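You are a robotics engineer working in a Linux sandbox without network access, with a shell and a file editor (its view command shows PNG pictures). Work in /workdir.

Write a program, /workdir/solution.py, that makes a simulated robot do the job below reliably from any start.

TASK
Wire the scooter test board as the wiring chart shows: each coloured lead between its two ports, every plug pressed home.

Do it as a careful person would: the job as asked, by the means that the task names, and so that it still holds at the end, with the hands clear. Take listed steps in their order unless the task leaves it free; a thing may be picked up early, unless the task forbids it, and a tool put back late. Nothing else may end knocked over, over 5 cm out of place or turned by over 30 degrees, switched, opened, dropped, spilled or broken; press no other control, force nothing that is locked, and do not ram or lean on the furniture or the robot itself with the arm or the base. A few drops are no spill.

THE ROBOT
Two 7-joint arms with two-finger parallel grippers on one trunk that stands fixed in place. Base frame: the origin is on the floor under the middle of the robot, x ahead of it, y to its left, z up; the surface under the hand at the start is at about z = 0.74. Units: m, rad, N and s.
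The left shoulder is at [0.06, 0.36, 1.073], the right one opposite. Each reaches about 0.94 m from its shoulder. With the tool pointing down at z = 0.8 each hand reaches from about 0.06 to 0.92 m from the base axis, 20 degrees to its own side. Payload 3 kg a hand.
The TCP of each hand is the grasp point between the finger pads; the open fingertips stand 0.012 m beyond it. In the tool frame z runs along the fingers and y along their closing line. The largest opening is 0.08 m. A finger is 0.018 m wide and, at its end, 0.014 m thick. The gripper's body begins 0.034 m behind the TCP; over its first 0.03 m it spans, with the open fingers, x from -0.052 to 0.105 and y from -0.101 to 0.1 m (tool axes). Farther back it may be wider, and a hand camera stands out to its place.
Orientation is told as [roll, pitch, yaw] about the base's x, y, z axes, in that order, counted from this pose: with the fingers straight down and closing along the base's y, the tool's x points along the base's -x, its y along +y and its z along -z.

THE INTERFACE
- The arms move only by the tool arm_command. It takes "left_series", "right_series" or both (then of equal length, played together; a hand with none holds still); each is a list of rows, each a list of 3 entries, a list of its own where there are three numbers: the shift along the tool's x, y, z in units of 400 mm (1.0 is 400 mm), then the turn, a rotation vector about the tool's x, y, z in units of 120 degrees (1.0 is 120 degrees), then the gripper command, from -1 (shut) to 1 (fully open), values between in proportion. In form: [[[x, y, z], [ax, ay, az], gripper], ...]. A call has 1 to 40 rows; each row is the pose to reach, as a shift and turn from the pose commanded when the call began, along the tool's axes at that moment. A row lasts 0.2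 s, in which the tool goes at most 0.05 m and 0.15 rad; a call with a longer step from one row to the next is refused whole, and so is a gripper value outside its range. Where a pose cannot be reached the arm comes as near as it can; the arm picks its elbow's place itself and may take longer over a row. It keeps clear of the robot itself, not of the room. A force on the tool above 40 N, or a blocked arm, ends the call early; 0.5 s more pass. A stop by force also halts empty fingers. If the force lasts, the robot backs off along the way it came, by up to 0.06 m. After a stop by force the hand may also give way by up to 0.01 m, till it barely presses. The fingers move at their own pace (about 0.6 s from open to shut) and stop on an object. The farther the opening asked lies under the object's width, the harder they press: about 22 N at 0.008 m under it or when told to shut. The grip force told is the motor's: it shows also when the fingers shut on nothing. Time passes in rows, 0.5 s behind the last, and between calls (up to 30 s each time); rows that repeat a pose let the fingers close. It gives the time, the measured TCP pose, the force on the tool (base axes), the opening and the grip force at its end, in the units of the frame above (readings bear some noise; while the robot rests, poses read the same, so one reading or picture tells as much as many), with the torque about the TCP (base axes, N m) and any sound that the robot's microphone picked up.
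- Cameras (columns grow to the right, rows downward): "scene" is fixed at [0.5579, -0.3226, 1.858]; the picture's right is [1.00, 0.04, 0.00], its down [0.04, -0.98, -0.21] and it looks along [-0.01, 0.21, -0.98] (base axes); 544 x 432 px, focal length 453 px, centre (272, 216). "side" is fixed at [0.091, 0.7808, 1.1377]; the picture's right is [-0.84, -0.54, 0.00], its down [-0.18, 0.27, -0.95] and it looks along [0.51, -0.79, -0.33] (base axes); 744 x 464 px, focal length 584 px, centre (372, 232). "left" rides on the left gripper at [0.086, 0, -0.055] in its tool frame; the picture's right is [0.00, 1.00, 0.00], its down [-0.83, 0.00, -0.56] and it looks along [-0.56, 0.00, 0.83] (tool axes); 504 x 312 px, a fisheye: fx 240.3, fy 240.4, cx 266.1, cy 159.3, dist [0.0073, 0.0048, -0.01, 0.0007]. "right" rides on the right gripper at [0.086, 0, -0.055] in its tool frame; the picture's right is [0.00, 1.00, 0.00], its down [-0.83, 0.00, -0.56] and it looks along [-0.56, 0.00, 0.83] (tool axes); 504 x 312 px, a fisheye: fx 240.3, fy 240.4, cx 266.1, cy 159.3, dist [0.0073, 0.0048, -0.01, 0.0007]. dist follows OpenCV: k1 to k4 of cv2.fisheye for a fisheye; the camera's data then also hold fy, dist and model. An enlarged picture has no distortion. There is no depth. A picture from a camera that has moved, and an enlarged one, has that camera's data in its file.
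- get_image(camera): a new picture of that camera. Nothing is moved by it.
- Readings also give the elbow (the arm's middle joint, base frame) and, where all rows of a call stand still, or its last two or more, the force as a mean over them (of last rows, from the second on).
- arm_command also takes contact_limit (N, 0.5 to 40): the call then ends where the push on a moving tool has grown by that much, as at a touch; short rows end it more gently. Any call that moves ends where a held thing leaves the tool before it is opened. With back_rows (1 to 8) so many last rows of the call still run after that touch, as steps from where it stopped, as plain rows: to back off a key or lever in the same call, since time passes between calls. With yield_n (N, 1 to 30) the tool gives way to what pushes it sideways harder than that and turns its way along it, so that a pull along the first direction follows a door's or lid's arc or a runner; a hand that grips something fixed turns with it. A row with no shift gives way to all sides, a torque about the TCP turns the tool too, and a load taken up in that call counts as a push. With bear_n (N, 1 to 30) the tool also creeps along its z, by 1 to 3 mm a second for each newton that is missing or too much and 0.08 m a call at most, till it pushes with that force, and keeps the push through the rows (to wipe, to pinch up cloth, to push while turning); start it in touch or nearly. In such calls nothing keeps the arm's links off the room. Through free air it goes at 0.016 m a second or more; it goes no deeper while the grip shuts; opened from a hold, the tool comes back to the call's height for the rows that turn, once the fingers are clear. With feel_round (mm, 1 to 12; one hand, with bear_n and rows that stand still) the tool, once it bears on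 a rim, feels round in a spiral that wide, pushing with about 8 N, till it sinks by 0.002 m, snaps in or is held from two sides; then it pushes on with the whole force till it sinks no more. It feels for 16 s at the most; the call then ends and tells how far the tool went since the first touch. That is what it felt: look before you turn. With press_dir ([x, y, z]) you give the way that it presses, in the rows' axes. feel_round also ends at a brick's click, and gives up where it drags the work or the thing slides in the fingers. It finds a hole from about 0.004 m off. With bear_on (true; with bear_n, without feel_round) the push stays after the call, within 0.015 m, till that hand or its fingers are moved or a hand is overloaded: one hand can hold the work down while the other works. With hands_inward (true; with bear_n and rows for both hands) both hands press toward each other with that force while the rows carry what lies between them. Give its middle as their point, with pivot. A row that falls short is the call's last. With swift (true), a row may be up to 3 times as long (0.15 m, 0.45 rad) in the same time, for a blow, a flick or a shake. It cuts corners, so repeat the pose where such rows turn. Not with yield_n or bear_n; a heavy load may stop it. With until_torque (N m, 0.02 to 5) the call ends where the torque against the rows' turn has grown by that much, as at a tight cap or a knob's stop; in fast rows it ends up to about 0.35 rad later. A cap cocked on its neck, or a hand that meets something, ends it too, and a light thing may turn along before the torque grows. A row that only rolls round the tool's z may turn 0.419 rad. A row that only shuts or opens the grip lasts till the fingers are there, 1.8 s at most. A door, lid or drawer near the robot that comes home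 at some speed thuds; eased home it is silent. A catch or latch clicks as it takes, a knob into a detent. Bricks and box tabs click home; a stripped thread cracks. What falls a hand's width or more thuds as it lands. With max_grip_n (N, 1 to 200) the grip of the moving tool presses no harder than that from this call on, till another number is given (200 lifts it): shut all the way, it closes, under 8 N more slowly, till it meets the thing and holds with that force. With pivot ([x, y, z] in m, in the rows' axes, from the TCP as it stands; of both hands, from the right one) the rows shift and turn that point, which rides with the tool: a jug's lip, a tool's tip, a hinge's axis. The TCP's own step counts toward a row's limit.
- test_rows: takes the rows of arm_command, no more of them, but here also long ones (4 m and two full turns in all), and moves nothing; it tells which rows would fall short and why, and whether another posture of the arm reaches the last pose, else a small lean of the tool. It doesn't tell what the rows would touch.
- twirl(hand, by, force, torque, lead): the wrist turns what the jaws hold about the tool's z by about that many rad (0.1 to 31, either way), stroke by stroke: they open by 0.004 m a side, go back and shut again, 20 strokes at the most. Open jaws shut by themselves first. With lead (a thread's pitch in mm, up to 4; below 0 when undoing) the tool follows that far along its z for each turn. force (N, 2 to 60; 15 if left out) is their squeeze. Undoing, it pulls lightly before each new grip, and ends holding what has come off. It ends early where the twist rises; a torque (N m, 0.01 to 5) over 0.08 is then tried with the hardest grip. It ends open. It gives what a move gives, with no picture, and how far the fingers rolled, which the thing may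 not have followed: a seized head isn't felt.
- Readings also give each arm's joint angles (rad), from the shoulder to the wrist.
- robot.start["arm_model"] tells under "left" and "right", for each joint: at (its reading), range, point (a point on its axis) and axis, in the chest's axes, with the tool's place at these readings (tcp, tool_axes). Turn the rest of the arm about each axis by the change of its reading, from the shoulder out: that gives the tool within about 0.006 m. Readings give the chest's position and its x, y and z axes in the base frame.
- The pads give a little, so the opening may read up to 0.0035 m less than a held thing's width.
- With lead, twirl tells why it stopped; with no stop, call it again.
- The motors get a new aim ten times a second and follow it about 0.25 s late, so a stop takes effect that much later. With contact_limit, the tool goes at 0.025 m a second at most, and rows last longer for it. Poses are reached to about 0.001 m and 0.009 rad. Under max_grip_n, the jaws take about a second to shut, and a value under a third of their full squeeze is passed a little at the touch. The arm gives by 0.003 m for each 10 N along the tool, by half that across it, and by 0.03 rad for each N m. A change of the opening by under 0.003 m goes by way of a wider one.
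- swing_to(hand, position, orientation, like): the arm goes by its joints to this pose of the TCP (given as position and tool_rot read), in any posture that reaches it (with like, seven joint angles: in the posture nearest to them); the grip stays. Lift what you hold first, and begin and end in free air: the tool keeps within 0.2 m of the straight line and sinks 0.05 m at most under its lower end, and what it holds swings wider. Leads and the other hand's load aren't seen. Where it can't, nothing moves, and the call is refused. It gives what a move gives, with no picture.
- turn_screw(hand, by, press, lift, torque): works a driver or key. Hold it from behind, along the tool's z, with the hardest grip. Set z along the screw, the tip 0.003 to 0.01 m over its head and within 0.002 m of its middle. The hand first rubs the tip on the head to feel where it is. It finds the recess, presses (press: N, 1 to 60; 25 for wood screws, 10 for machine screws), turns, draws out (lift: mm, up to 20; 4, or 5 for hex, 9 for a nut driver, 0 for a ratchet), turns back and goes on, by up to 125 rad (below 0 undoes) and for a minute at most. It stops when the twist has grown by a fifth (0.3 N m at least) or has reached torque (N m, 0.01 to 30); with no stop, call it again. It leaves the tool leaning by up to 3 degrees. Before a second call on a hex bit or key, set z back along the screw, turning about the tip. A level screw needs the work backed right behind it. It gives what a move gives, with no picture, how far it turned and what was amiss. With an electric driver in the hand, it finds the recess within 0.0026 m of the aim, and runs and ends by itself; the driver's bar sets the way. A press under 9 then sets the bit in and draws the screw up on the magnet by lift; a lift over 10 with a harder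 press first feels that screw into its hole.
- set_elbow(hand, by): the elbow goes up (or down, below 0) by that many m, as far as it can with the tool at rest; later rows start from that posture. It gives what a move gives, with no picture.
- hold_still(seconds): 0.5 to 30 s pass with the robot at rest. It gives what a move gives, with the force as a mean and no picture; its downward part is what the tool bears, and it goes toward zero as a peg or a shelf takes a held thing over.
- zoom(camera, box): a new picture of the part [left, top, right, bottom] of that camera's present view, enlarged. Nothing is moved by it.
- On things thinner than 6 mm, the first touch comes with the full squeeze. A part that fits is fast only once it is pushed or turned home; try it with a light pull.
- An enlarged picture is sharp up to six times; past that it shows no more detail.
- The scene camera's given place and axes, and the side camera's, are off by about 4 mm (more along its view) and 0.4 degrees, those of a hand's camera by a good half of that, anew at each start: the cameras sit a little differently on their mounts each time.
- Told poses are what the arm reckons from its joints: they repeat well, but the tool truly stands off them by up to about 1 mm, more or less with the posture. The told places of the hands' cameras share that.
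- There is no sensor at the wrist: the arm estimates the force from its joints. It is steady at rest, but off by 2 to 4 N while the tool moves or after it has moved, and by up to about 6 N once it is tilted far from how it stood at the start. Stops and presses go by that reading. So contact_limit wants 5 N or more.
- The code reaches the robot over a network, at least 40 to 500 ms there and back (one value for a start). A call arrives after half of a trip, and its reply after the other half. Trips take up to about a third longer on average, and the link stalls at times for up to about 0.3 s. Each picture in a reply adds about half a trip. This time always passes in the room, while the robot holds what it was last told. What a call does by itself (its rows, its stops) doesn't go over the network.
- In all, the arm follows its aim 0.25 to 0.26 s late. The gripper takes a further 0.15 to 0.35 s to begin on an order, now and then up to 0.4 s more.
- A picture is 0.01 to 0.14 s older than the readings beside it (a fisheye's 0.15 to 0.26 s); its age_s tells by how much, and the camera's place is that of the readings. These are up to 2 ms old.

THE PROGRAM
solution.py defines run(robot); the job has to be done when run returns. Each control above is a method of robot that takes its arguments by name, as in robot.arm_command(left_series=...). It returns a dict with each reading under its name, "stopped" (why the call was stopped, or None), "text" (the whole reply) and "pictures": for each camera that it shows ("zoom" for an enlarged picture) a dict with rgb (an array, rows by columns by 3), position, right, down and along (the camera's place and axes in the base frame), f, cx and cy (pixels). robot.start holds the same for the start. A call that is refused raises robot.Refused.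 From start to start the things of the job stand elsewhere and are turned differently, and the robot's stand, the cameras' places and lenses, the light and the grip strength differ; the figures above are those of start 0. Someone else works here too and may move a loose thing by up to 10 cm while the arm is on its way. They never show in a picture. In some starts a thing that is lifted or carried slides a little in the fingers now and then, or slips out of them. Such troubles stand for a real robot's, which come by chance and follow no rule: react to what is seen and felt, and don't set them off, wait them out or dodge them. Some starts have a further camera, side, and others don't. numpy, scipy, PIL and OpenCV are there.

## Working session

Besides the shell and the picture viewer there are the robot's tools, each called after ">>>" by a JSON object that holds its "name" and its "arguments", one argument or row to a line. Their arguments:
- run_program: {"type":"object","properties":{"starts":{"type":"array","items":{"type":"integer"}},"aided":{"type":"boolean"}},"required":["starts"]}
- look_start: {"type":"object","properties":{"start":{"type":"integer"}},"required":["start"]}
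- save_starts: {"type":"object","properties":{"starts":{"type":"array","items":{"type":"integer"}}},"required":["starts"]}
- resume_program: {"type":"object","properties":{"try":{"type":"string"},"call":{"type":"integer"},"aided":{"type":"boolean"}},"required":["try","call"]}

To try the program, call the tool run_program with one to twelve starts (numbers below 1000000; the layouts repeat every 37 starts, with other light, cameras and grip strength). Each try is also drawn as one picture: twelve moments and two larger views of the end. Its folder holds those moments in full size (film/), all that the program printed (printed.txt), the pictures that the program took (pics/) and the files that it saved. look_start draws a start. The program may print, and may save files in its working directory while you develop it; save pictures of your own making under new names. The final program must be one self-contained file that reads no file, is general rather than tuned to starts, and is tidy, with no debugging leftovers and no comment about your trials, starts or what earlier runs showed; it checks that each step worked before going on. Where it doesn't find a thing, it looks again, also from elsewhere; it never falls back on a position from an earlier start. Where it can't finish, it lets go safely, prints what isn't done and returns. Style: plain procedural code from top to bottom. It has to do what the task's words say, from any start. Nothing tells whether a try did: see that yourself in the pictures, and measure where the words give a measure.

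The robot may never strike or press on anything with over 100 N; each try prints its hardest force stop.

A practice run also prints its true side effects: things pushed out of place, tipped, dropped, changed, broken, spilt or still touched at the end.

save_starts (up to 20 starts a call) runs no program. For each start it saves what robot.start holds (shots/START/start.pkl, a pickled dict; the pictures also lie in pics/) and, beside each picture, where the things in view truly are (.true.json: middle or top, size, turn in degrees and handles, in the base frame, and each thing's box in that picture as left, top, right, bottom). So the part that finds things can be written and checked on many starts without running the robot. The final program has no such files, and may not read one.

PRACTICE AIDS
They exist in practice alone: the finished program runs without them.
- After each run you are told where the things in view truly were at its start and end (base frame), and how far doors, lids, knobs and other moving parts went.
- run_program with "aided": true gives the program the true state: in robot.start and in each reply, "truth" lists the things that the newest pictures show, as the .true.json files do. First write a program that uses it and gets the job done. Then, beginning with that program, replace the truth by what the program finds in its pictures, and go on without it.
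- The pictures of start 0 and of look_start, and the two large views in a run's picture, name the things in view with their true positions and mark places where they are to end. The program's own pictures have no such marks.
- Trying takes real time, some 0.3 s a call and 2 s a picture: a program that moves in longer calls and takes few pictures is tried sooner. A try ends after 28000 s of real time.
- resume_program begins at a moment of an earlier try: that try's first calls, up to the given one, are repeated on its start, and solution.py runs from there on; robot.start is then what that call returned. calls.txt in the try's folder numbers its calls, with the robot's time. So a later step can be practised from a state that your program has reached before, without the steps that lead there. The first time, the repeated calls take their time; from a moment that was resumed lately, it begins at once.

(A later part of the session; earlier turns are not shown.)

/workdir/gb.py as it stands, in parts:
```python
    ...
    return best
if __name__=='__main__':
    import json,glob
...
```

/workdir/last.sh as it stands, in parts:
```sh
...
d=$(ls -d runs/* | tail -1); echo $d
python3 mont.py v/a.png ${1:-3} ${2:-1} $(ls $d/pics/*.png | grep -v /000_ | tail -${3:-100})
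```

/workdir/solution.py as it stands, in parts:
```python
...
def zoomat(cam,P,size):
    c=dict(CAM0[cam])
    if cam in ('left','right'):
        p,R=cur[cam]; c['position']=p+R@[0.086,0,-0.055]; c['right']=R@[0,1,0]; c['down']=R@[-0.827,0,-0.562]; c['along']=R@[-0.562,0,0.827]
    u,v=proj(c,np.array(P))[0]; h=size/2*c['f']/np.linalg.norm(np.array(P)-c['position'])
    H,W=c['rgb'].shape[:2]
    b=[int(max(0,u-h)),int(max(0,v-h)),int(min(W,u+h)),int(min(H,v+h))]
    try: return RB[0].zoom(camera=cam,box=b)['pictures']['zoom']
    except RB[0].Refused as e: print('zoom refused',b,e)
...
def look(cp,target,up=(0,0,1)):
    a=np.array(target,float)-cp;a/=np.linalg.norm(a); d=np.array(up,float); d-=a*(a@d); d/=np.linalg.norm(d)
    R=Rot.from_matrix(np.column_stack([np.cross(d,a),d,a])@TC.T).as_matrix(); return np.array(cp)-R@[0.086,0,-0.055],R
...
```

View /workdir/v/a.png

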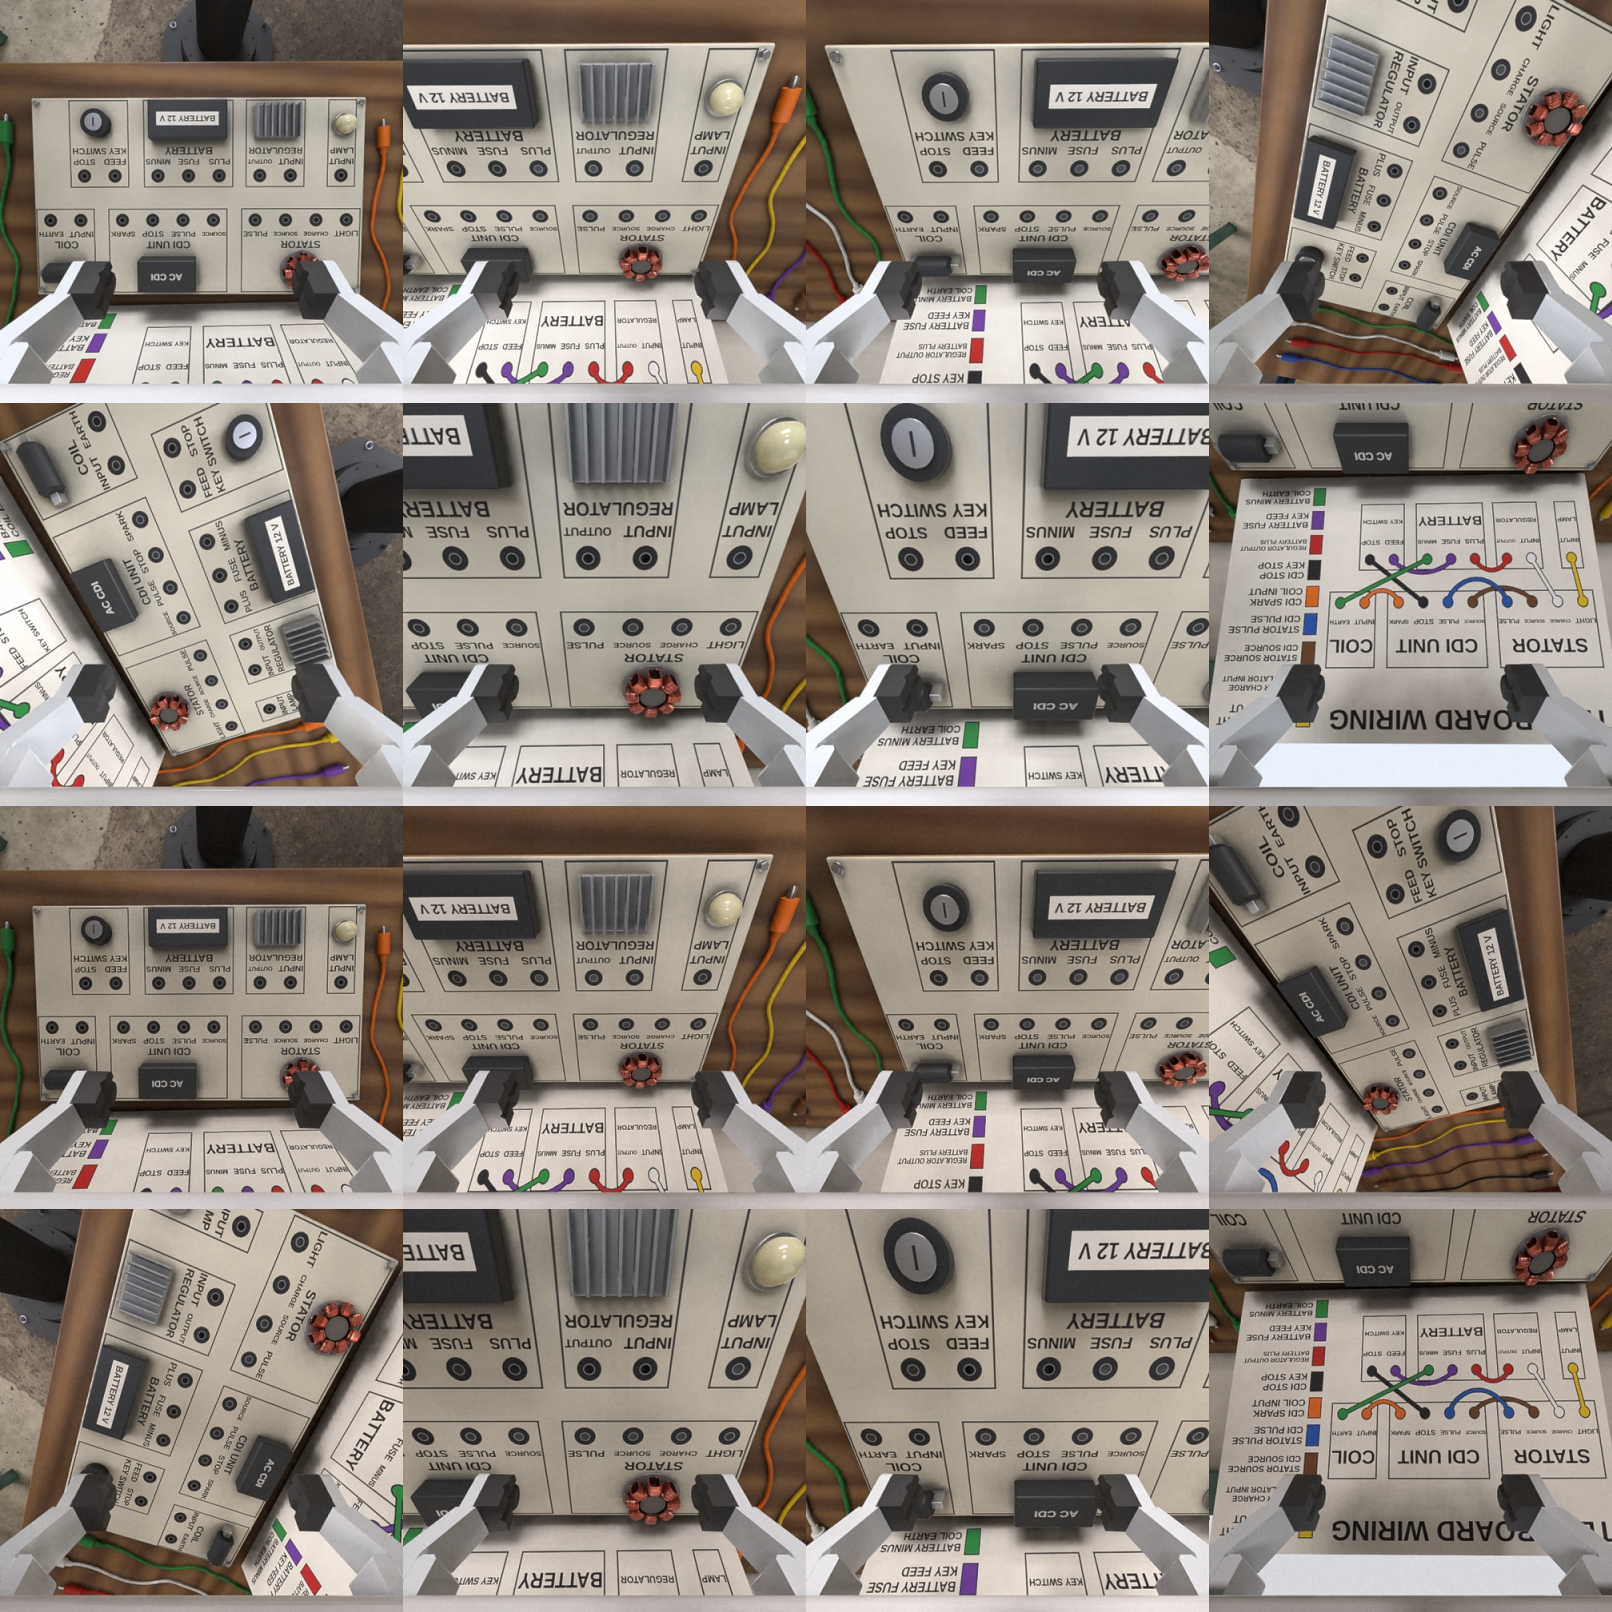

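```bash
mkdir -p /workdir/src && cd /workdir && cat > src/a_base.py <<'E'
"""Wire the scooter test board as its chart shows.

A plug lies flat and has to go in upright, so each one passes from hand to hand: one hand holds it
across its fingers, the other takes it along its fingers and presses it home. The second plug of a
lead is caught while it hangs from the first. Lengths are in m and angles in degrees.
"""
import cv2
import numpy as np
from scipy.optimize import least_squares, linear_sum_assignment
from scipy.spatial.transform import Rotation

HANDS = ('left', 'right')
OTHER = {'left': 'right', 'right': 'left'}
SIDE = {'left': 1, 'right': -1}
X, Y, Z = np.eye(3)
TOOL_DOWN = np.diag([-1.0, 1.0, -1.0])
CAMERA_AT = np.array([0.086, 0.0, -0.055])

# The board's ports from its middle, x away from the robot: the back row, then the front row.
PORTS = np.array([(27, y, 0) for y in (180.5, 143.5, 106.5, 69.5, 18.5, -18.5, -55.5, -92.5, -143.5, -180.5)]
                 + [(-27, y, 0) for y in (172.5, 111.5, 74.5, 25.5, -11.5, -48.5, -100.5, -137.5)]) / 1000
BOARD_HEIGHT = 0.024

# A plug's pose is its shoulder (where the pin leaves the body) and the way that the pin points.
PIN, BODY, BODY_RADIUS = 0.0095, 0.026, 0.0065

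state = {}


# ---------------------------------------------------------------- geometry

def unit(v):
    return v / np.linalg.norm(v, axis=-1, keepdims=True)


def turn(axis, degrees):
    return Rotation.from_rotvec(np.radians(degrees) * np.asarray(axis)).as_matrix()


def frame(z, x):
    """Axes with the given z, and their x as near as may be to the given one."""
    z = unit(z)
    x = unit(x - z * (x @ z))
    return np.column_stack([x, np.cross(z, x), z])


def tool(hand, lean=0, twist=0):
    """Fingers leaning toward the other hand; twist 90 has the camera above them, -90 below."""
    return turn(X, -SIDE[hand] * lean) @ turn(Z, SIDE[hand] * twist) @ TOOL_DOWN


def on_board(point):
    """From the board's frame to the base frame."""
    return state['board'] + np.asarray(point) @ state['board_axes'].T


def from_board(point):
    return (np.asarray(point) - state['board']) @ state['board_axes']


# ---------------------------------------------------------------- motion

def pose(hand):
    reply = state['reply']
    return (np.array(reply[hand + '_position']),
            Rotation.from_euler('xyz', reply[hand + '_tool_rot']).as_matrix() @ TOOL_DOWN)


def width(hand):
    return state['reply'][hand + '_width']


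def to_numbers(hand, position, axes):
    """A pose as position, lean and twist, with the twist inside the wrist's range."""
    lean = np.cross(-Z, axes[:, 2])
    lean *= np.arctan2(np.linalg.norm(lean), -axes[2, 2]) / (np.linalg.norm(lean) + 1e-12)
    twist = Rotation.from_matrix(Rotation.from_rotvec(-lean).as_matrix() @ axes @ TOOL_DOWN).as_rotvec()[2]
    if twist * SIDE[hand] > np.radians(140):
        twist -= 2 * np.pi * SIDE[hand]
    return np.r_[position, lean[:2], twist]


def to_poses(numbers):
    zero = np.zeros(len(numbers))
    lean = Rotation.from_rotvec(np.c_[numbers[:, 3:5], zero])
    return numbers[:, :3], lean * Rotation.from_rotvec(np.c_[zero, zero, numbers[:, 5]]) * Rotation.from_matrix(TOOL_DOWN)


def rows_for(hand, positions, rotations):
    position, axes = pose(hand)
    shifts = (positions - position) @ axes / 0.4
    turns = (Rotation.from_matrix(axes.T) * rotations).as_rotvec() / np.radians(120)
    grip = float(np.clip(state['opening'][hand] / 0.04 - 1, -1, 1))
    return [[s.tolist(), t.tolist(), grip] for s, t in zip(shifts, turns)]


def plan(ways, pace):
    """Poses, a row apart and easing in and out, along each hand's list of waypoints."""
    knots = {h: np.array([to_numbers(h, *p) for p in [pose(h)] + way]) for h, way in ways.items()}

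    def sample(hand, share):
        at = np.linspace(0, 1, len(knots[hand]))
        return to_poses(np.column_stack([np.interp(share, at, column) for column in knots[hand].T]))

    share = np.linspace(0, 1, 121)
    steps = np.full(120, 1e-6)
    for hand in ways:
        positions, rotations = sample(hand, share)
        steps = np.maximum(steps, np.linalg.norm(np.diff(positions, axis=0), axis=1) / 0.045)
        steps = np.maximum(steps, (rotations[:-1].inv() * rotations[1:]).magnitude() / 0.135)
    length = np.r_[0, np.cumsum(steps)] / pace
    count = int(np.ceil(length[-1] + 1.5)) if length[-1] > 0.3 else 1
    speed = np.minimum(1, np.minimum(np.arange(count) + 1, count - np.arange(count)) / 2.5)
    share = np.interp(np.cumsum(speed) / speed.sum() * length[-1], length, share)
    return {hand: sample(hand, share) for hand in ways}


def command(**arguments):
    reply = state['reply'] = state['robot'].arm_command(**arguments)
    log_call(arguments, reply)  #D
    if 'heard:' in reply['text'] and 'pop' in reply['text'].split('heard:')[1].split('\n')[0]:
        state['popped'] = True
    return reply


def move(ways, pace=1.0, **options):
    """Take the hands through their waypoints together. Raises RuntimeError if they are stopped."""
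    path = plan(ways, pace)
    count = len(next(iter(path.values()))[0])
    for first in range(0, count, 40):
        part = slice(first, first + 40)
        reply = command(**{h + '_series': rows_for(h, p[part], r[part]) for h, (p, r) in path.items()}, **options)
        if reply['stopped']:
            raise RuntimeError('a move was stopped: ' + str(reply['stopped']))


def go(hand, position, axes=None, pace=1.0, **options):
    move({hand: [(position, pose(hand)[1] if axes is None else axes)]}, pace, **options)


def go_exactly(hand, position, axes, pace=1.0):
    """Go there, and take out what is left of the error."""
    for _ in range(3):
        go(hand, position, axes, pace)
        now, now_axes = pose(hand)
        if np.linalg.norm(now - position) < 0.0008 and np.abs(now_axes - axes).max() < 0.015:
            return
    if np.linalg.norm(now - position) > 0.003:
        raise RuntimeError(f'the {hand} hand does not reach its aim')


def set_fingers(hand, opening):
    state['opening'][hand] = opening
    row = [[0, 0, 0], [0, 0, 0], float(np.clip(opening / 0.04 - 1, -1, 1))]
    command(**{hand + '_series': [row, row]})


# ---------------------------------------------------------------- cameras

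def project(picture, points):
    d = (np.asarray(points) - picture['position']) @ picture['axes']
    x, y, z = d[..., 0], d[..., 1], d[..., 2]
    if picture.get('model') == 'fisheye':
        radius = np.hypot(x, y) + 1e-12
        angle = np.arctan2(radius, z)
        scale = angle * np.polyval(np.r_[picture['dist'][::-1], 1], angle ** 2) / radius
    else:
        scale = 1 / np.maximum(z, 1e-3)
    return np.stack([picture['cx'] + picture['f'] * x * scale, picture['cy'] + picture['f'] * y * scale], -1)


def sight(picture, pixels):
    """The directions in which the pixels of an enlarged picture look."""
    flat = (np.asarray(pixels, float) - [picture['cx'], picture['cy']]) / picture['f']
    return unit(np.concatenate([flat, np.ones_like(flat[..., :1])], -1) @ picture['axes'].T)


def on_level(picture, pixels, height):
    rays = sight(picture, pixels)
    return picture['position'] + rays * (height - picture['position'][2]) / rays[..., 2:]


def remount(picture, error):
    """The picture with its camera shifted, turned and scaled by the seven numbers of its mounting error."""
    axes = np.column_stack([picture['right'], picture['down'], picture['along']])
    return dict(picture, position=picture['position'] + axes @ error[:3], f=picture['f'] * (1 + error[6]),
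                axes=axes @ Rotation.from_rotvec(error[3:6]).as_matrix())


def sample_at(image, pixels):
    pixels = pixels.astype(np.float32)
    return cv2.remap(image, pixels[..., 0], pixels[..., 1], cv2.INTER_LINEAR, borderMode=cv2.BORDER_REPLICATE)


def grid(corner, along_rows, along_columns, rows, columns):
    return corner + np.arange(rows)[:, None, None] * along_rows + np.arange(columns)[None, :, None] * along_columns


def enlarge(hand, box):
    reply = state['robot'].zoom(camera=hand, box=[int(v) for v in box])
    picture = dict(remount(reply['pictures']['zoom'], state['mount'][hand]), hand=hand)
    log_picture(picture, reply)  #D
    return picture


def look_at(hand, point, size):
    """An enlarged picture from the hand's camera, about `size` wide at the point."""
    lens = state['lens'][hand]
    position, axes = pose(hand)
    camera = dict(lens, position=position + axes @ CAMERA_AT, axes=axes @ lens['axes'])
    height, breadth = lens['rgb'].shape[:2]
    half = np.clip(size / 2 * lens['f'] / np.linalg.norm(point - camera['position']), 36, height / 2 - 1)
    column, row = np.clip(project(camera, point), half, [breadth - half, height - half])
    return enlarge(hand, [column - half, row - half, column + half, row + half])


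def viewpoint(hand, point, axes, distance):
    """The pose with these axes from which the hand's camera has the point in its middle."""
    return point - axes @ (state['lens'][hand]['axes'][:, 2] * distance + CAMERA_AT), axes

E
cat > src/b_board.py <<'E'

# ---------------------------------------------------------------- the board and its chart

def search_board(picture):
    """Match the pattern of dark sockets in a picture: score (1 at best), middle and yaw."""
    step, corner = 0.002, np.array([0.3, -0.5, 0.74 + BOARD_HEIGHT])
    view = sample_at(picture['rgb'], project(picture, grid(corner, X * step, Y * step, 300, 500)))
    grey = cv2.GaussianBlur(np.log(view.mean(2, dtype=np.float32) + 8), (0, 0), 1.5)
    ring = [np.roll(grey, (round(6.5 * np.sin(a)), round(6.5 * np.cos(a))), (0, 1)) for a in np.arange(8) * np.pi / 4]
    dark = np.clip(2 * (np.min(ring, 0) - grey), 0, 1)
    best = (0, corner, 0)
    for yaw in np.arange(-20, 20, 0.5):
        offsets = np.round(PORTS @ turn(Z, yaw).T / step).astype(int)
        score = sum(np.roll(dark, (-x, -y), (0, 1)) for x, y, _ in offsets) / len(PORTS)
        if score.max() > best[0]:
            row, column = np.unravel_index(score.argmax(), score.shape)
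            best = (score.max(), corner + step * np.array([row, column, 0]), yaw)
    return best


def find_board():
    pictures = [remount(p, np.zeros(7)) for p in state['robot'].start['pictures'].values()]
    for hand, y in (('left', 0.1), ('right', -0.1), ('left', 0.3), ('right', -0.3), (None, 0)):
        score, middle, yaw = max((search_board(p) for p in pictures), key=lambda found: found[0])
        if score > 0.7:
            state['board'], state['board_axes'] = middle, turn(Z, yaw)
            return
        if hand:
            move({h: [(np.array([0.4, y if h == hand else SIDE[h] * 0.33, 1.1]), TOOL_DOWN)] for h in HANDS})
            pictures = [remount(state['robot'].get_image(camera=hand)['pictures'][hand], np.zeros(7))]
    raise RuntimeError('the board is not to be seen')


def find_sockets(picture):
    """Pixels of the middles of the empty sockets in a picture, by port."""
    step, found = 0.0004, {}
    corner = on_board([-0.06, -0.21, 0])
    along, across = state['board_axes'].T[:2] * step
    grey = sample_at(picture['rgb'], project(picture, grid(corner, along, across, 300, 1050))).mean(2, dtype=np.float32)
    dark = grey < 0.62 * cv2.morphologyEx(grey, cv2.MORPH_CLOSE, np.ones((61, 61)))
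    for outline in cv2.findContours(dark.astype(np.uint8), cv2.RETR_LIST, cv2.CHAIN_APPROX_NONE)[0]:
        if len(outline) < 60:
            continue
        (column, row), (a, b), _ = cv2.fitEllipse(outline)
        round_ = abs(cv2.contourArea(outline) / (np.pi * a * b / 4) - 1) < 0.03 and len(outline) < 3.1 * b
        middle = corner + row * along + column * across
        misses = np.linalg.norm(on_board(PORTS) - middle, axis=1)
        if round_ and 0.013 < a * step and b * step < 0.019 and misses.min() < 0.016:
            found[int(misses.argmin())] = project(picture, middle)
    return found


def calibrate():
    """Fit the board's pose and the mounting of both hand cameras to views of the sockets."""
    views = []
    for hand in HANDS:
        for twist, pitch, distance, y in ((0, 30, 0.27, 0), (-70, 5, 0.24, 0.03), (0, 5, 0.16, 0.08),
                                          (65, 17, 0.24, 0.03), (0, 0, 0.18, -0.03)):
            axes = tool(hand, 0, twist) @ turn(Y, pitch)
            move({hand: [viewpoint(hand, on_board([0, SIDE[hand] * y, 0]), axes, distance)],
                  OTHER[hand]: [rest_pose(OTHER[hand])]})
            picture = look_at(hand, on_board([0, SIDE[hand] * y, 0]), 1.25 * distance)
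            views.append((picture, find_sockets(picture)))
        if hand == HANDS[0]:
            move({hand: [rest_pose(hand)]})
    if any(sum(len(found) >= 4 for p, found in views if p['hand'] == hand) < 3 for hand in HANDS):
        raise RuntimeError('too few sockets are to be seen')

    def misfit(v):
        ports = v[:3] + PORTS @ turn(Z, v[3]).T
        parts = [v[4:] / np.tile([0.003] * 3 + [0.005] * 3 + [0.004], 2)]
        for picture, found in views:
            if found:
                camera = remount(picture, v[4 + 7 * HANDS.index(picture['hand']):])
                parts.append((on_level(camera, list(found.values()), v[2]) - ports[list(found)])[:, :2].ravel() / 0.0004)
        return np.concatenate(parts)

    yaw = np.degrees(Rotation.from_matrix(state['board_axes']).as_rotvec()[2])
    fit = least_squares(misfit, np.r_[state['board'], yaw, np.zeros(14)], x_scale='jac', loss='soft_l1', f_scale=2).x
    state['board'], state['board_axes'] = fit[:3], turn(Z, fit[3])
    state['mount'] = {'left': fit[4:11], 'right': fit[11:]}
    log('calibrated', fit[:4], fit[4:11], fit[11:], [len(f) for _, f in views], np.abs(misfit(fit)[14:]).mean() * 0.4)  #D

E
cat > src/c_truth.py <<'E'

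def read_chart():
    hand = 'right'
    go(hand, on_board([0.03, -0.01, 0.235]), state['board_axes'] @ turn(Y, -31) @ TOOL_DOWN)
    state['tag'] = 'chart'
    enlarge(hand, [116, 10, 416, 310])
    go(hand, *rest_pose(hand))
    return dict(yellow=(0, 10), white=(1, 11), brown=(2, 4), blue=(3, 5), orange=(7, 8), black=(6, 17), red=(12, 13), purple=(14, 16), green=(15, 9))


def true_plugs(colour, truth):
    ends = [np.array(t['corners'])[[0, 2]] for t in truth if t['name'] == colour + ' patch lead']
    out = []
    for t in truth:
        if t['name'] == colour + ' plug' and ends:
            c = np.array(t['centre'])
            e = ends[0][np.linalg.norm(ends[0] - c, axis=1).argmin()]
            d = unit(c - e)
            out.append((c + d * 0.013, d))
    return out


def see_plug(colour, pictures, guess, tag):
    found = [q for p in pictures for q in true_plugs(colour, p['truth'])]
    DATA['fits'].append(dict(tag=tag, colour=colour, pics=[p['index'] for p in pictures], guess=guess))
    if not found:
        raise RuntimeError('no plug in truth ' + str([t['name'] for p in pictures for t in p['truth']]))
    q = min(found, key=lambda q: np.linalg.norm(q[0] - guess[0]))
    DATA['fits'][-1]['true'] = q
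    log('plug', tag, colour, q, 'off guess', q[0] - guess[0], np.degrees(np.arccos(min(1, q[1] @ guess[1]))).round())
    return q

E
cat > src/d_flow.py <<'E'

# ---------------------------------------------------------------- handling the leads

CROSS_ANGLE = 14       # how far a plug held across the fingers points its cable away from the hand
PRESENT_LEAN = 48


def rest_pose(hand):
    return np.array([state['board'][0] - 0.2, SIDE[hand] * 0.34, 1.1]), TOOL_DOWN


def held_plug(hand):
    """Where the plug in this hand is, by its last measured place in the fingers."""
    position, axes = pose(hand)
    shoulder, direction = state['in_hand'][hand]
    return position + axes @ shoulder, axes @ direction


def note_plug(hand, shoulder, direction):
    position, axes = pose(hand)
    state['in_hand'][hand] = ((shoulder - position) @ axes * [1, 0, 1], unit(direction @ axes * [1, 0, 1]))
    log('in hand', hand, state['in_hand'][hand])  #D


def close_on(hand, kind, plug=None):
    set_fingers(hand, 0)
    low, high = (0.0015, 0.0055) if kind == 'cable' else (0.0095, 0.0145)
    if not low < width(hand) < high:
        raise RuntimeError(f'the {hand} hand closed to {width(hand):.4f} m, which is not a {kind} hold')
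    state['hold'][hand] = kind
    if plug:
        note_plug(hand, *plug)


def let_go(hand, opening):
    state['hold'][hand] = None
    set_fingers(hand, opening)


def cross_grasp(plug, approach, depth):
    """The pose that holds a plug's front end across the fingers, its pin toward the camera."""
    shoulder, direction = plug
    axes = frame(approach - direction * (approach @ direction), direction) @ turn(Y, -CROSS_ANGLE)
    return shoulder - axes[:, 2] * depth, axes


def pick_up(colour):
    hand = 'left' if colour in ('orange', 'yellow', 'purple', 'brown', 'black') else 'right'
    s = SIDE[hand]
    state['opening'][hand] = 0.08
    area = on_board([0.0, s * 0.35, -0.02])
    move({hand: [viewpoint(hand, area, turn(Y, 15) @ TOOL_DOWN, 0.32)], OTHER[hand]: [rest_pose(OTHER[hand])]})
    picture = look_at(hand, area, 0.42)
    plug = see_plug(colour, [picture], (on_board([-0.1, s * 0.35, -0.02]), -X), 'table')
    position, axes = cross_grasp(plug, -Z, 0.008)
    state['opening'][hand] = 0.028
    go(hand, position + Z * 0.06, axes)
    plug = see_plug(colour, [picture, look_at(hand, plug[0] - plug[1] * 0.013, 0.09)], plug, 'table2')
    position, axes = cross_grasp(plug, -Z, 0.008)
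    go(hand, position, axes, 0.6)
    close_on(hand, 'cross', plug)
    move({hand: [(position + Z * 0.08, axes), (on_board([-0.05, s * 0.25, 0.3]), axes)]})


def present_pose(hand, point):
    return point, tool(hand, PRESENT_LEAN, -90)


def along_grasp(giver, plug, back):
    """The pose that has a presented plug along the fingers, with the TCP that far behind its shoulder."""
    shoulder, direction = plug
    return shoulder - direction * back, frame(direction, -pose(giver)[1][:, 2])


def hand_over(colour, giver, place):
    """The other hand takes the giver's plug from behind, along its fingers."""
    taker = OTHER[giver]
    s = SIDE[taker]
    state['opening'][taker] = 0.04
    move({giver: [present_pose(giver, place)], taker: [(place + [0, s * 0.17, 0.14], tool(taker, 55, 90))]})
    position, axes = along_grasp(giver, held_plug(giver), 0.06)
    move({taker: [(position + axes @ [0.02, 0, -0.03], axes), (position, axes)]})
    guess = held_plug(giver)
    middle = guess[0] - guess[1] * 0.01
    plug = see_plug(colour, [look_at(h, middle, 0.07) for h in (giver, taker)], guess, 'cross')
    note_plug(giver, *plug)
    plug = held_plug(giver)
    shoulder, direction = state['in_hand'][giver]
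    covered = (shoulder[0] + 0.009) / direction[0]
    go_exactly(taker, *along_grasp(giver, plug, max(0.023, covered + 0.016)), 0.5)
    close_on(taker, 'along', plug)
    let_go(giver, 0.03)
    position, axes = pose(giver)
    go(giver, position - axes[:, 2] * 0.09)


def catch(colour, holder):
    """Let the lead hang from one hand, and take the hanging plug across the fingers of the other."""
    catcher = OTHER[holder]
    s = SIDE[holder]
    top = np.array([state['board'][0] - 0.01, s * 0.02, state['board'][2] + 0.48])
    guess = (top + [0, s * 0.05, -0.27], -Z)
    state['opening'][catcher] = 0.05
    move({holder: [(top, tool(holder, 55, 90))],
          catcher: [viewpoint(catcher, guess[0], tool(catcher, 50, -90), 0.28)]}, 0.8)
    first = look_at(catcher, guess[0], 0.22)
    plug = see_plug(colour, [first], guess, 'hang')
    position, axes = cross_grasp(plug, Y * s, 0.004)
    go(catcher, position - axes[:, 2] * 0.06, axes)
    plug = see_plug(colour, [first, look_at(catcher, plug[0] - plug[1] * 0.013, 0.09)], plug, 'hang2')
    go_exactly(catcher, *cross_grasp(plug, Y * s, 0.004), 0.6)
    plug = see_plug(colour, [look_at(catcher, plug[0] - plug[1] * 0.013, 0.07)], plug, 'hang3')
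    close_on(catcher, 'cross', plug)


def beside(hand, port):
    return on_board(PORTS[port] + [0, SIDE[hand] * 0.16, 0.14])


def insert(colour, hand, port):
    """Press the plug that is held along the fingers home in the port."""
    helper = OTHER[hand]
    socket = on_board(PORTS[port])
    above = (socket + Z * 0.09, TOOL_DOWN)
    aside = present_pose(helper, beside(helper, port))
    if state['hold'][helper]:
        middle = (pose(helper)[0] + aside[0]) / 2 + Z * 0.02
        move({hand: [(middle + [0, SIDE[hand] * 0.15, 0.12], tool(hand, 25, 40)), above],
              helper: [(middle, tool(helper, 65, -90)), aside]}, 0.8)
    else:
        move({hand: [(pose(hand)[0] + Z * 0.01, pose(hand)[1]), above], helper: [(aside[0] + Z * 0.04, aside[1]), aside]}, 0.8)
    guess = held_plug(hand)
    plug = see_plug(colour, [look_at(h, guess[0] - guess[1] * 0.008, 0.07) for h in (hand, helper)], guess, 'along')
    note_plug(hand, *plug)
    shoulder, direction = state['in_hand'][hand]
    axes = TOOL_DOWN
    home = socket - axes @ shoulder
    go_exactly(hand, home + Z * (PIN + 0.006), axes, 0.6)
    state['tag'] = 'socket'  #D
    look_at(hand, socket, 0.06)
    position = pose(hand)[0]
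    rows = rows_for(hand, np.linspace(position, home - Z * 0.005, 8)[1:], Rotation.from_matrix([axes] * 7))
    reply = command(**{hand + '_series': rows + rows[-1:]}, contact_limit=25)
    log('insert', port, pose(hand)[0] - home, reply[hand + '_force'], 'snap' in reply['text'])  #D
    if 'snap' not in reply['text']:
        go(hand, home + Z * 0.03, axes)
        raise RuntimeError('no snap')
    state['seated'][port] = colour
    let_go(hand, 0.022)
    move({hand: [(home + Z * 0.05, axes), (home + [-0.01, SIDE[hand] * 0.05, 0.15], axes)]})


def reach_to(hand, ports):
    """How far out the hand has to go for these ports; the other one needs room beside it."""
    if hand == 'left' and PORTS[list(ports), 1].min() < -0.03:
        return np.inf
    return np.linalg.norm((on_board(PORTS[list(ports)]) - [0.06, SIDE[hand] * 0.36, 0])[:, :2], axis=1).max()


def next_step(colour, ports):
    hold = state['hold']
    along, cross = (next((h for h in HANDS if hold[h] == kind), None) for kind in ('along', 'cross'))
    free = [p for p in ports if p not in state['seated']]
    log('step', colour, dict(hold), free)  #D
    if along and (cross or len(free) == 1):
        insert(colour, along, max(free, key=lambda p: PORTS[p, 1] * SIDE[along]))
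    elif along:
        catch(colour, along)
    elif cross and len(free) == 1:
        hand_over(colour, cross, pose(cross)[0])
    elif cross and reach_to(OTHER[cross], ports) <= max(0.76, reach_to(cross, ports)):
        hand_over(colour, cross, np.array([state['board'][0] - 0.01, 0, state['board'][2] + 0.36]))
    elif cross:
        catch(colour, cross)
        position, axes = pose(OTHER[cross])
        move({cross: [(position + [0, SIDE[cross] * 0.17, 0.13], tool(cross, 55, 90))]})
        let_go(cross, 0.04)
        position, axes = pose(cross)
        go(cross, position - axes[:, 2] * 0.05)
    else:
        pick_up(colour)


def run(robot):
    start = robot.start
    state.update(robot=robot, reply=start, seated={}, in_hand={}, lens={}, popped=False,
                 hold={h: None for h in HANDS}, opening={h: 0.08 for h in HANDS}, mount={h: np.zeros(7) for h in HANDS})
    for hand in HANDS:
        lens = remount(start['pictures'][hand], np.zeros(7))
        state['lens'][hand] = dict(lens, axes=pose(hand)[1].T @ lens['axes'])
    try:
        find_board()
        calibrate()
        wiring = read_chart()
        for colour in ONLY or ('brown', 'blue', 'orange', 'white', 'yellow', 'black', 'green', 'red', 'purple'):
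            while any(p not in state['seated'] for p in wiring[colour]):
                next_step(colour, wiring[colour])
                snapshot()  #D
            move({h: [(pose(h)[0] + Z * 0.1, pose(h)[1]), rest_pose(h)] for h in HANDS})
            snapshot()  #D
    finally:
        snapshot()  #D
        save_data()  #D
E
cat > src/z_debug.py <<'E'


import pickle, time
np.set_printoptions(precision=4, suppress=True, linewidth=220)
DATA = dict(pics=[], fits=[], calls=[])
T0 = time.time()
def log(*a):
    print('[%d %.0fs]' % (len(DATA['calls']) + len(DATA['pics']) + state.get('snaps', 0), state['reply']['time']), *a)
def log_call(arguments, r):
    DATA['calls'].append({k: v for k, v in r.items() if k not in ('pictures', 'arm_model', 'truth')})
    extra = [l for l in r['text'].split('\n') if l.strip() and not l.startswith(('left_', 'right_', 'time', 'chest', 'truth'))]
    if extra or r['stopped']:
        log('   ', r['stopped'], [e[:300] for e in extra], *[(h, r[h + '_position'], r[h + '_force'], r[h + '_width'], r[h + '_joint angles']) for h in HANDS if h + '_series' in arguments])
def log_picture(p, r):
    p['truth'] = r.get('truth', []); p['index'] = len(DATA['pics'])
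    DATA['pics'].append(dict({k: v for k, v in p.items() if k != 'rgb'}, jpg=cv2.imencode('.jpg', p['rgb'], [1, 97, cv2.IMWRITE_JPEG_SAMPLING_FACTOR, cv2.IMWRITE_JPEG_SAMPLING_FACTOR_444])[1], tag=state.pop('tag', None),
                             poses={h: pose(h) for h in HANDS}, widths={h: width(h) for h in HANDS}, time=state['reply']['time'], seated=dict(state['seated'])))
def snapshot():
    if SNAP:
        state['snaps'] = state.get('snaps', 0) + 1
        state['robot'].get_image(camera='side' if 'side' in state['robot'].start['pictures'] else 'scene')
def save_data():
    DATA['state'] = {k: v for k, v in state.items() if k not in ('robot', 'reply')}
    pickle.dump(DATA, open('data.pkl', 'wb'))
    log('real time', time.time() - T0)
E
cat > build.sh <<'E'
#!/bin/bash
# build.sh 'ONLY=...;SNAP=1' parts...
cd /workdir; o="$1"; shift
(for p in "$@"; do cat src/$p.py; done; cat src/z_debug.py; echo "ONLY=None;SNAP=0;$o") > solution.py; python3 -c "import solution"
E
chmod +x build.sh; ./build.sh "ONLY=['brown','yellow'];SNAP=1" a_base b_board c_truth d_flow
```

```text
(no output)
```

>>> {"name": "run_program", "arguments": {
  "starts": [0],
  "aided": true
}}

```text
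start 0: the program crashed; ended at 76 s after 58 calls; force stops 0; side effects: tb brown lead a is still touched; tb brown lead b is still touched; tb brown lead is still touched; picture: runs/009_start0/film.png
truly, at the start (base frame, m): orange patch lead middle [0.646, 0.169, 0.743]; orange plug middle [0.499, 0.165, 0.746], turned -88.0 degrees; orange plug middle [0.793, 0.173, 0.746], turned -88.0 degrees; yellow patch lead middle [0.618, 0.204, 0.743]; yellow plug middle [0.471, 0.198, 0.746], turned -88.0 degrees; yellow plug middle [0.765, 0.21, 0.746], turned -88.0 degrees; purple patch lead middle [0.637, 0.26, 0.743]; purple plug middle [0.49, 0.262, 0.746], turned -91.0 degrees; purple plug middle [0.784, 0.257, 0.746], turned -91.0 degrees; brown patch lead middle [0.629, 0.314, 0.743]; brown plug middle [0.481, 0.32, 0.746], turned -92.0 degrees; brown plug middle [0.776, 0.308, 0.746], turned -92.0 degrees; black patch lead middle [0.625, 0.378, 0.743]; black plug middle [0.479, 0.388, 0.746], turned -94.0 degrees; black plug middle [0.772, 0.368, 0.746], turned -94.0 degrees; green patch lead middle [0.638, -0.321, 0.743]
truly, at the end (base frame, m): orange patch lead middle [0.646, 0.169, 0.743]; orange plug middle [0.499, 0.165, 0.746], turned -88.0 degrees; orange plug middle [0.793, 0.173, 0.746], turned -88.0 degrees; yellow patch lead middle [0.618, 0.204, 0.743]; yellow plug middle [0.471, 0.198, 0.746], turned -88.0 degrees; yellow plug middle [0.765, 0.21, 0.746], turned -88.0 degrees; purple patch lead middle [0.636, 0.252, 0.743]; purple plug middle [0.489, 0.261, 0.747], turned -98.0 degrees; purple plug middle [0.783, 0.257, 0.747], turned -87.0 degrees; brown patch lead middle [0.639, 0.009, 0.864]; brown plug middle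 [0.612, -0.053, 0.805], turned -81.0 degrees; brown plug middle [0.603, 0.095, 0.908], turned 174.0 degrees; black patch lead middle [0.625, 0.378, 0.743]; black plug middle [0.479, 0.388, 0.746], turned -94.0 degrees; black plug middle [0.772, 0.368, 0.746], turned -94.0 degrees; green patch lead middle [0.638, -0.321, 0.743]
 2.267, 1.717, -2.489])
[49 67s] in hand left (array([0.0007, 0.    , 0.003 ]), array([ 0.9683,  0.    , -0.2497]))
[50 67s] step brown {'left': 'cross', 'right': 'along'} [2, 4]
[51 72s]     None ["left joints allow a turn about the tool's z of: [1.222, -4.363]", "right joints allow a turn about the tool's z of: [2.094, -4.712]"] ('left', [0.6032, 0.1077, 0.9033], [0.3, -1.8, -0.9], 0.0119, [0.997, 0.52, -0.796, 2.087, 1.484, 1.145, -2.306]) ('right', [0.6026, -0.0538, 0.8536], [-0.3, -0.1, 0.5], 0.0122, [0.721, 0.532, -0.215, 1.934, 0.161, 0.695, 0.407])
[53 72s] plug along brown (array([ 0.591 , -0.0573,  0.8355]), array([-0.8479, -0.1734, -0.501 ])) off guess [-0.0114 -0.0033  0.0055] 60.0
[53 72s] in hand right (array([ 0.0116, -0.    ,  0.0181]), array([ 0.8607, -0.    ,  0.5091]))
[54 73s]     None ["right joints allow a turn about the tool's z of: [2.094, -4.712]"] ('right', [0.6134, -0.0522, 0.7979], [-1.4, -0.4, -0.7], 0.0122, [0.686, 0.667, -0.183, 1.873, 0.188, 0.62, 0.384])
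[56 75s]     stopped in row 8 (right hand): the force on the tool changed by as much as was asked; the commanded pose now lies on the row's line, as far along as the tool got ["right joints allow a turn about the tool's z of: [2.094, -4.712]", "stopped in row 8 (right hand): the force on the tool changed by as much as was asked; the commanded pose now lies on the row's line, as far along as the tool got"] ('right', [0.6184, -0.0523, 0.7941], [-0.3, -1.4, -0.3], 0.0122, [0.674, 0.681, -0.175, 1.866, 0.201, 0.599, 0.382])
[56 75s] insert 4 [0.0047 0.0001 0.0119] [-0.3, -1.4, -0.3] False
[57 76s]     None ["right joints allow a turn about the tool's z of: [2.094, -4.712]"] ('right', [0.614, -0.0527, 0.8122], [-0.3, -0.6, 0.6], 0.0122, [0.684, 0.637, -0.183, 1.881, 0.183, 0.637, 0.387])
[58 76s] real time 124.28756713867188
Traceback (most recent call last):
  File "solution.py", line 532, in run
    next_step(colour, wiring[colour])
    ~~~~~~~~~^^^^^^^^^^^^^^^^^^^^^^^^
  File "solution.py", line 501, in next_step
    insert(colour, along, max(free, key=lambda p: PORTS[p, 1] * SIDE[along]))
    ~~~~~~^^^^^^^^^^^^^^^^^^^^^^^^^^^^^^^^^^^^^^^^^^^^^^^^^^^^^^^^^^^^^^^^^^^
  File "solution.py", line 482, in insert
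    raise RuntimeError('no snap')
RuntimeError: no snap
```

```bash
cd /workdir && sed -i "s/'chest', 'truth'))\]/'chest', 'truth', 'left joints', 'right joints', 'stopped'))]/" src/z_debug.py; grep -v "joints allow" runs/009_start0/printed.txt | cut -c1-300 | head -60; cat > pm.py <<'E'
import sys,glob,cv2,numpy as np
def pm(files,out='v/a.png',cols=6,size=320):
    T=[]
    for f in files:
        im=cv2.imread(f) if isinstance(f,str) else f
        h,w=im.shape[:2]; s=size/max(h,w); im=cv2.resize(im,(int(w*s),int(h*s)),interpolation=cv2.INTER_AREA); t=np.zeros((size,size,3),np.uint8); t[:im.shape[0],:im.shape[1]]=im
        if isinstance(f,str): cv2.putText(t,f.split('/')[-1][:-4],(4,14),0,0.45,(255,255,0),1)
        T.append(t)
    while len(T)%cols: T.append(T[0]*0)
    cv2.imwrite(out,np.vstack([np.hstack(T[i:i+cols]) for i in range(0,len(T),cols)]))
if __name__=='__main__':
    a=sys.argv; fs=sorted(glob.glob(glob.glob(f'runs/{a[1]}*')[0]+'/pics/*.png'),key=lambda f:int(f.split('/')[-1].split('_')[0]))
    fs=[f for f in fs if int(a[2])<=int(f.split('/')[-1].split('_')[0])<=int(a[3]) and (len(a)<7 or a[6] in f)]
    pm(fs,cols=int(a[4]) if len(a)>4 else 5,size=int(a[5]) if len(a)>5 else 380)
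E
python3 pm.py 009 25 99
```

```text
[21 33s] calibrated [ 0.575  -0.0709  0.764  -0.1192] [-0.0013  0.0014 -0.001  -0.0063  0.0009  0.0043  0.0012] [-0.0002 -0.001  -0.0025 -0.0078 -0.002   0.0032 -0.002 ] [18, 18, 12, 16, 14, 18, 18, 11, 16, 14] 0.26977121567529116
[24 38s] step brown {'left': None, 'right': None} [2, 4]
[26 40s] plug table brown (array([0.468 , 0.3206, 0.746 ]), array([-0.999 ,  0.0454,  0.    ])) off guess [-0.0077  0.0413  0.002 ] 3.0
[28 42s] plug table2 brown (array([0.468 , 0.3206, 0.746 ]), array([-0.999 ,  0.0454,  0.    ])) off guess [0. 0. 0.] 0.0
[30 44s] in hand left (array([-0.0001, -0.    ,  0.0084]), array([ 0.9716,  0.    , -0.2367]))
[32 47s] step brown {'left': 'cross', 'right': None} [2, 4]
[36 53s] plug cross brown (array([ 0.566 , -0.0052,  1.1198]), array([ 0.    ,  0.8321, -0.5547])) off guess [0.0003 0.0005 0.0016] 1.0
[36 53s] in hand left (array([-0.001 ,  0.    ,  0.0069]), array([ 0.9694, -0.    , -0.2455]))
[38 56s] in hand right (array([0.0002, 0.    , 0.0236]), array([0.0058, 0.    , 1.    ]))
[41 58s] step brown {'left': None, 'right': 'along'} [2, 4]
[43 60s] plug hang brown (array([ 0.5651, -0.0852,  0.994 ]), array([-0.066 , -0.0165, -0.9977])) off guess [ 0.0001 -0.0152  0.02  ] 4.0
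[45 63s] plug hang2 brown (array([ 0.5651, -0.0852,  0.994 ]), array([-0.066 , -0.0165, -0.9977])) off guess [0. 0. 0.] 0.0
[48 65s] plug hang3 brown (array([ 0.5651, -0.0841,  0.994 ]), array([-0.066 , -0.0082, -0.9978])) off guess [-0.      0.0011 -0.    ] 0.0
[49 67s] in hand left (array([0.0007, 0.    , 0.003 ]), array([ 0.9683,  0.    , -0.2497]))
[50 67s] step brown {'left': 'cross', 'right': 'along'} [2, 4]
[53 72s] plug along brown (array([ 0.591 , -0.0573,  0.8355]), array([-0.8479, -0.1734, -0.501 ])) off guess [-0.0114 -0.0033  0.0055] 60.0
[53 72s] in hand right (array([ 0.0116, -0.    ,  0.0181]), array([ 0.8607, -0.    ,  0.5091]))
[56 75s] insert 4 [0.0047 0.0001 0.0119] [-0.3, -1.4, -0.3] False
[58 76s] real time 124.28756713867188
Traceback (most recent call last):
  File "solution.py", line 532, in run
    next_step(colour, wiring[colour])
    ~~~~~~~~~^^^^^^^^^^^^^^^^^^^^^^^^
  File "solution.py", line 501, in next_step
    insert(colour, along, max(free, key=lambda p: PORTS[p, 1] * SIDE[along]))
    ~~~~~~^^^^^^^^^^^^^^^^^^^^^^^^^^^^^^^^^^^^^^^^^^^^^^^^^^^^^^^^^^^^^^^^^^^
  File "solution.py", line 482, in insert
    raise RuntimeError('no snap')
RuntimeError: no snap
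```

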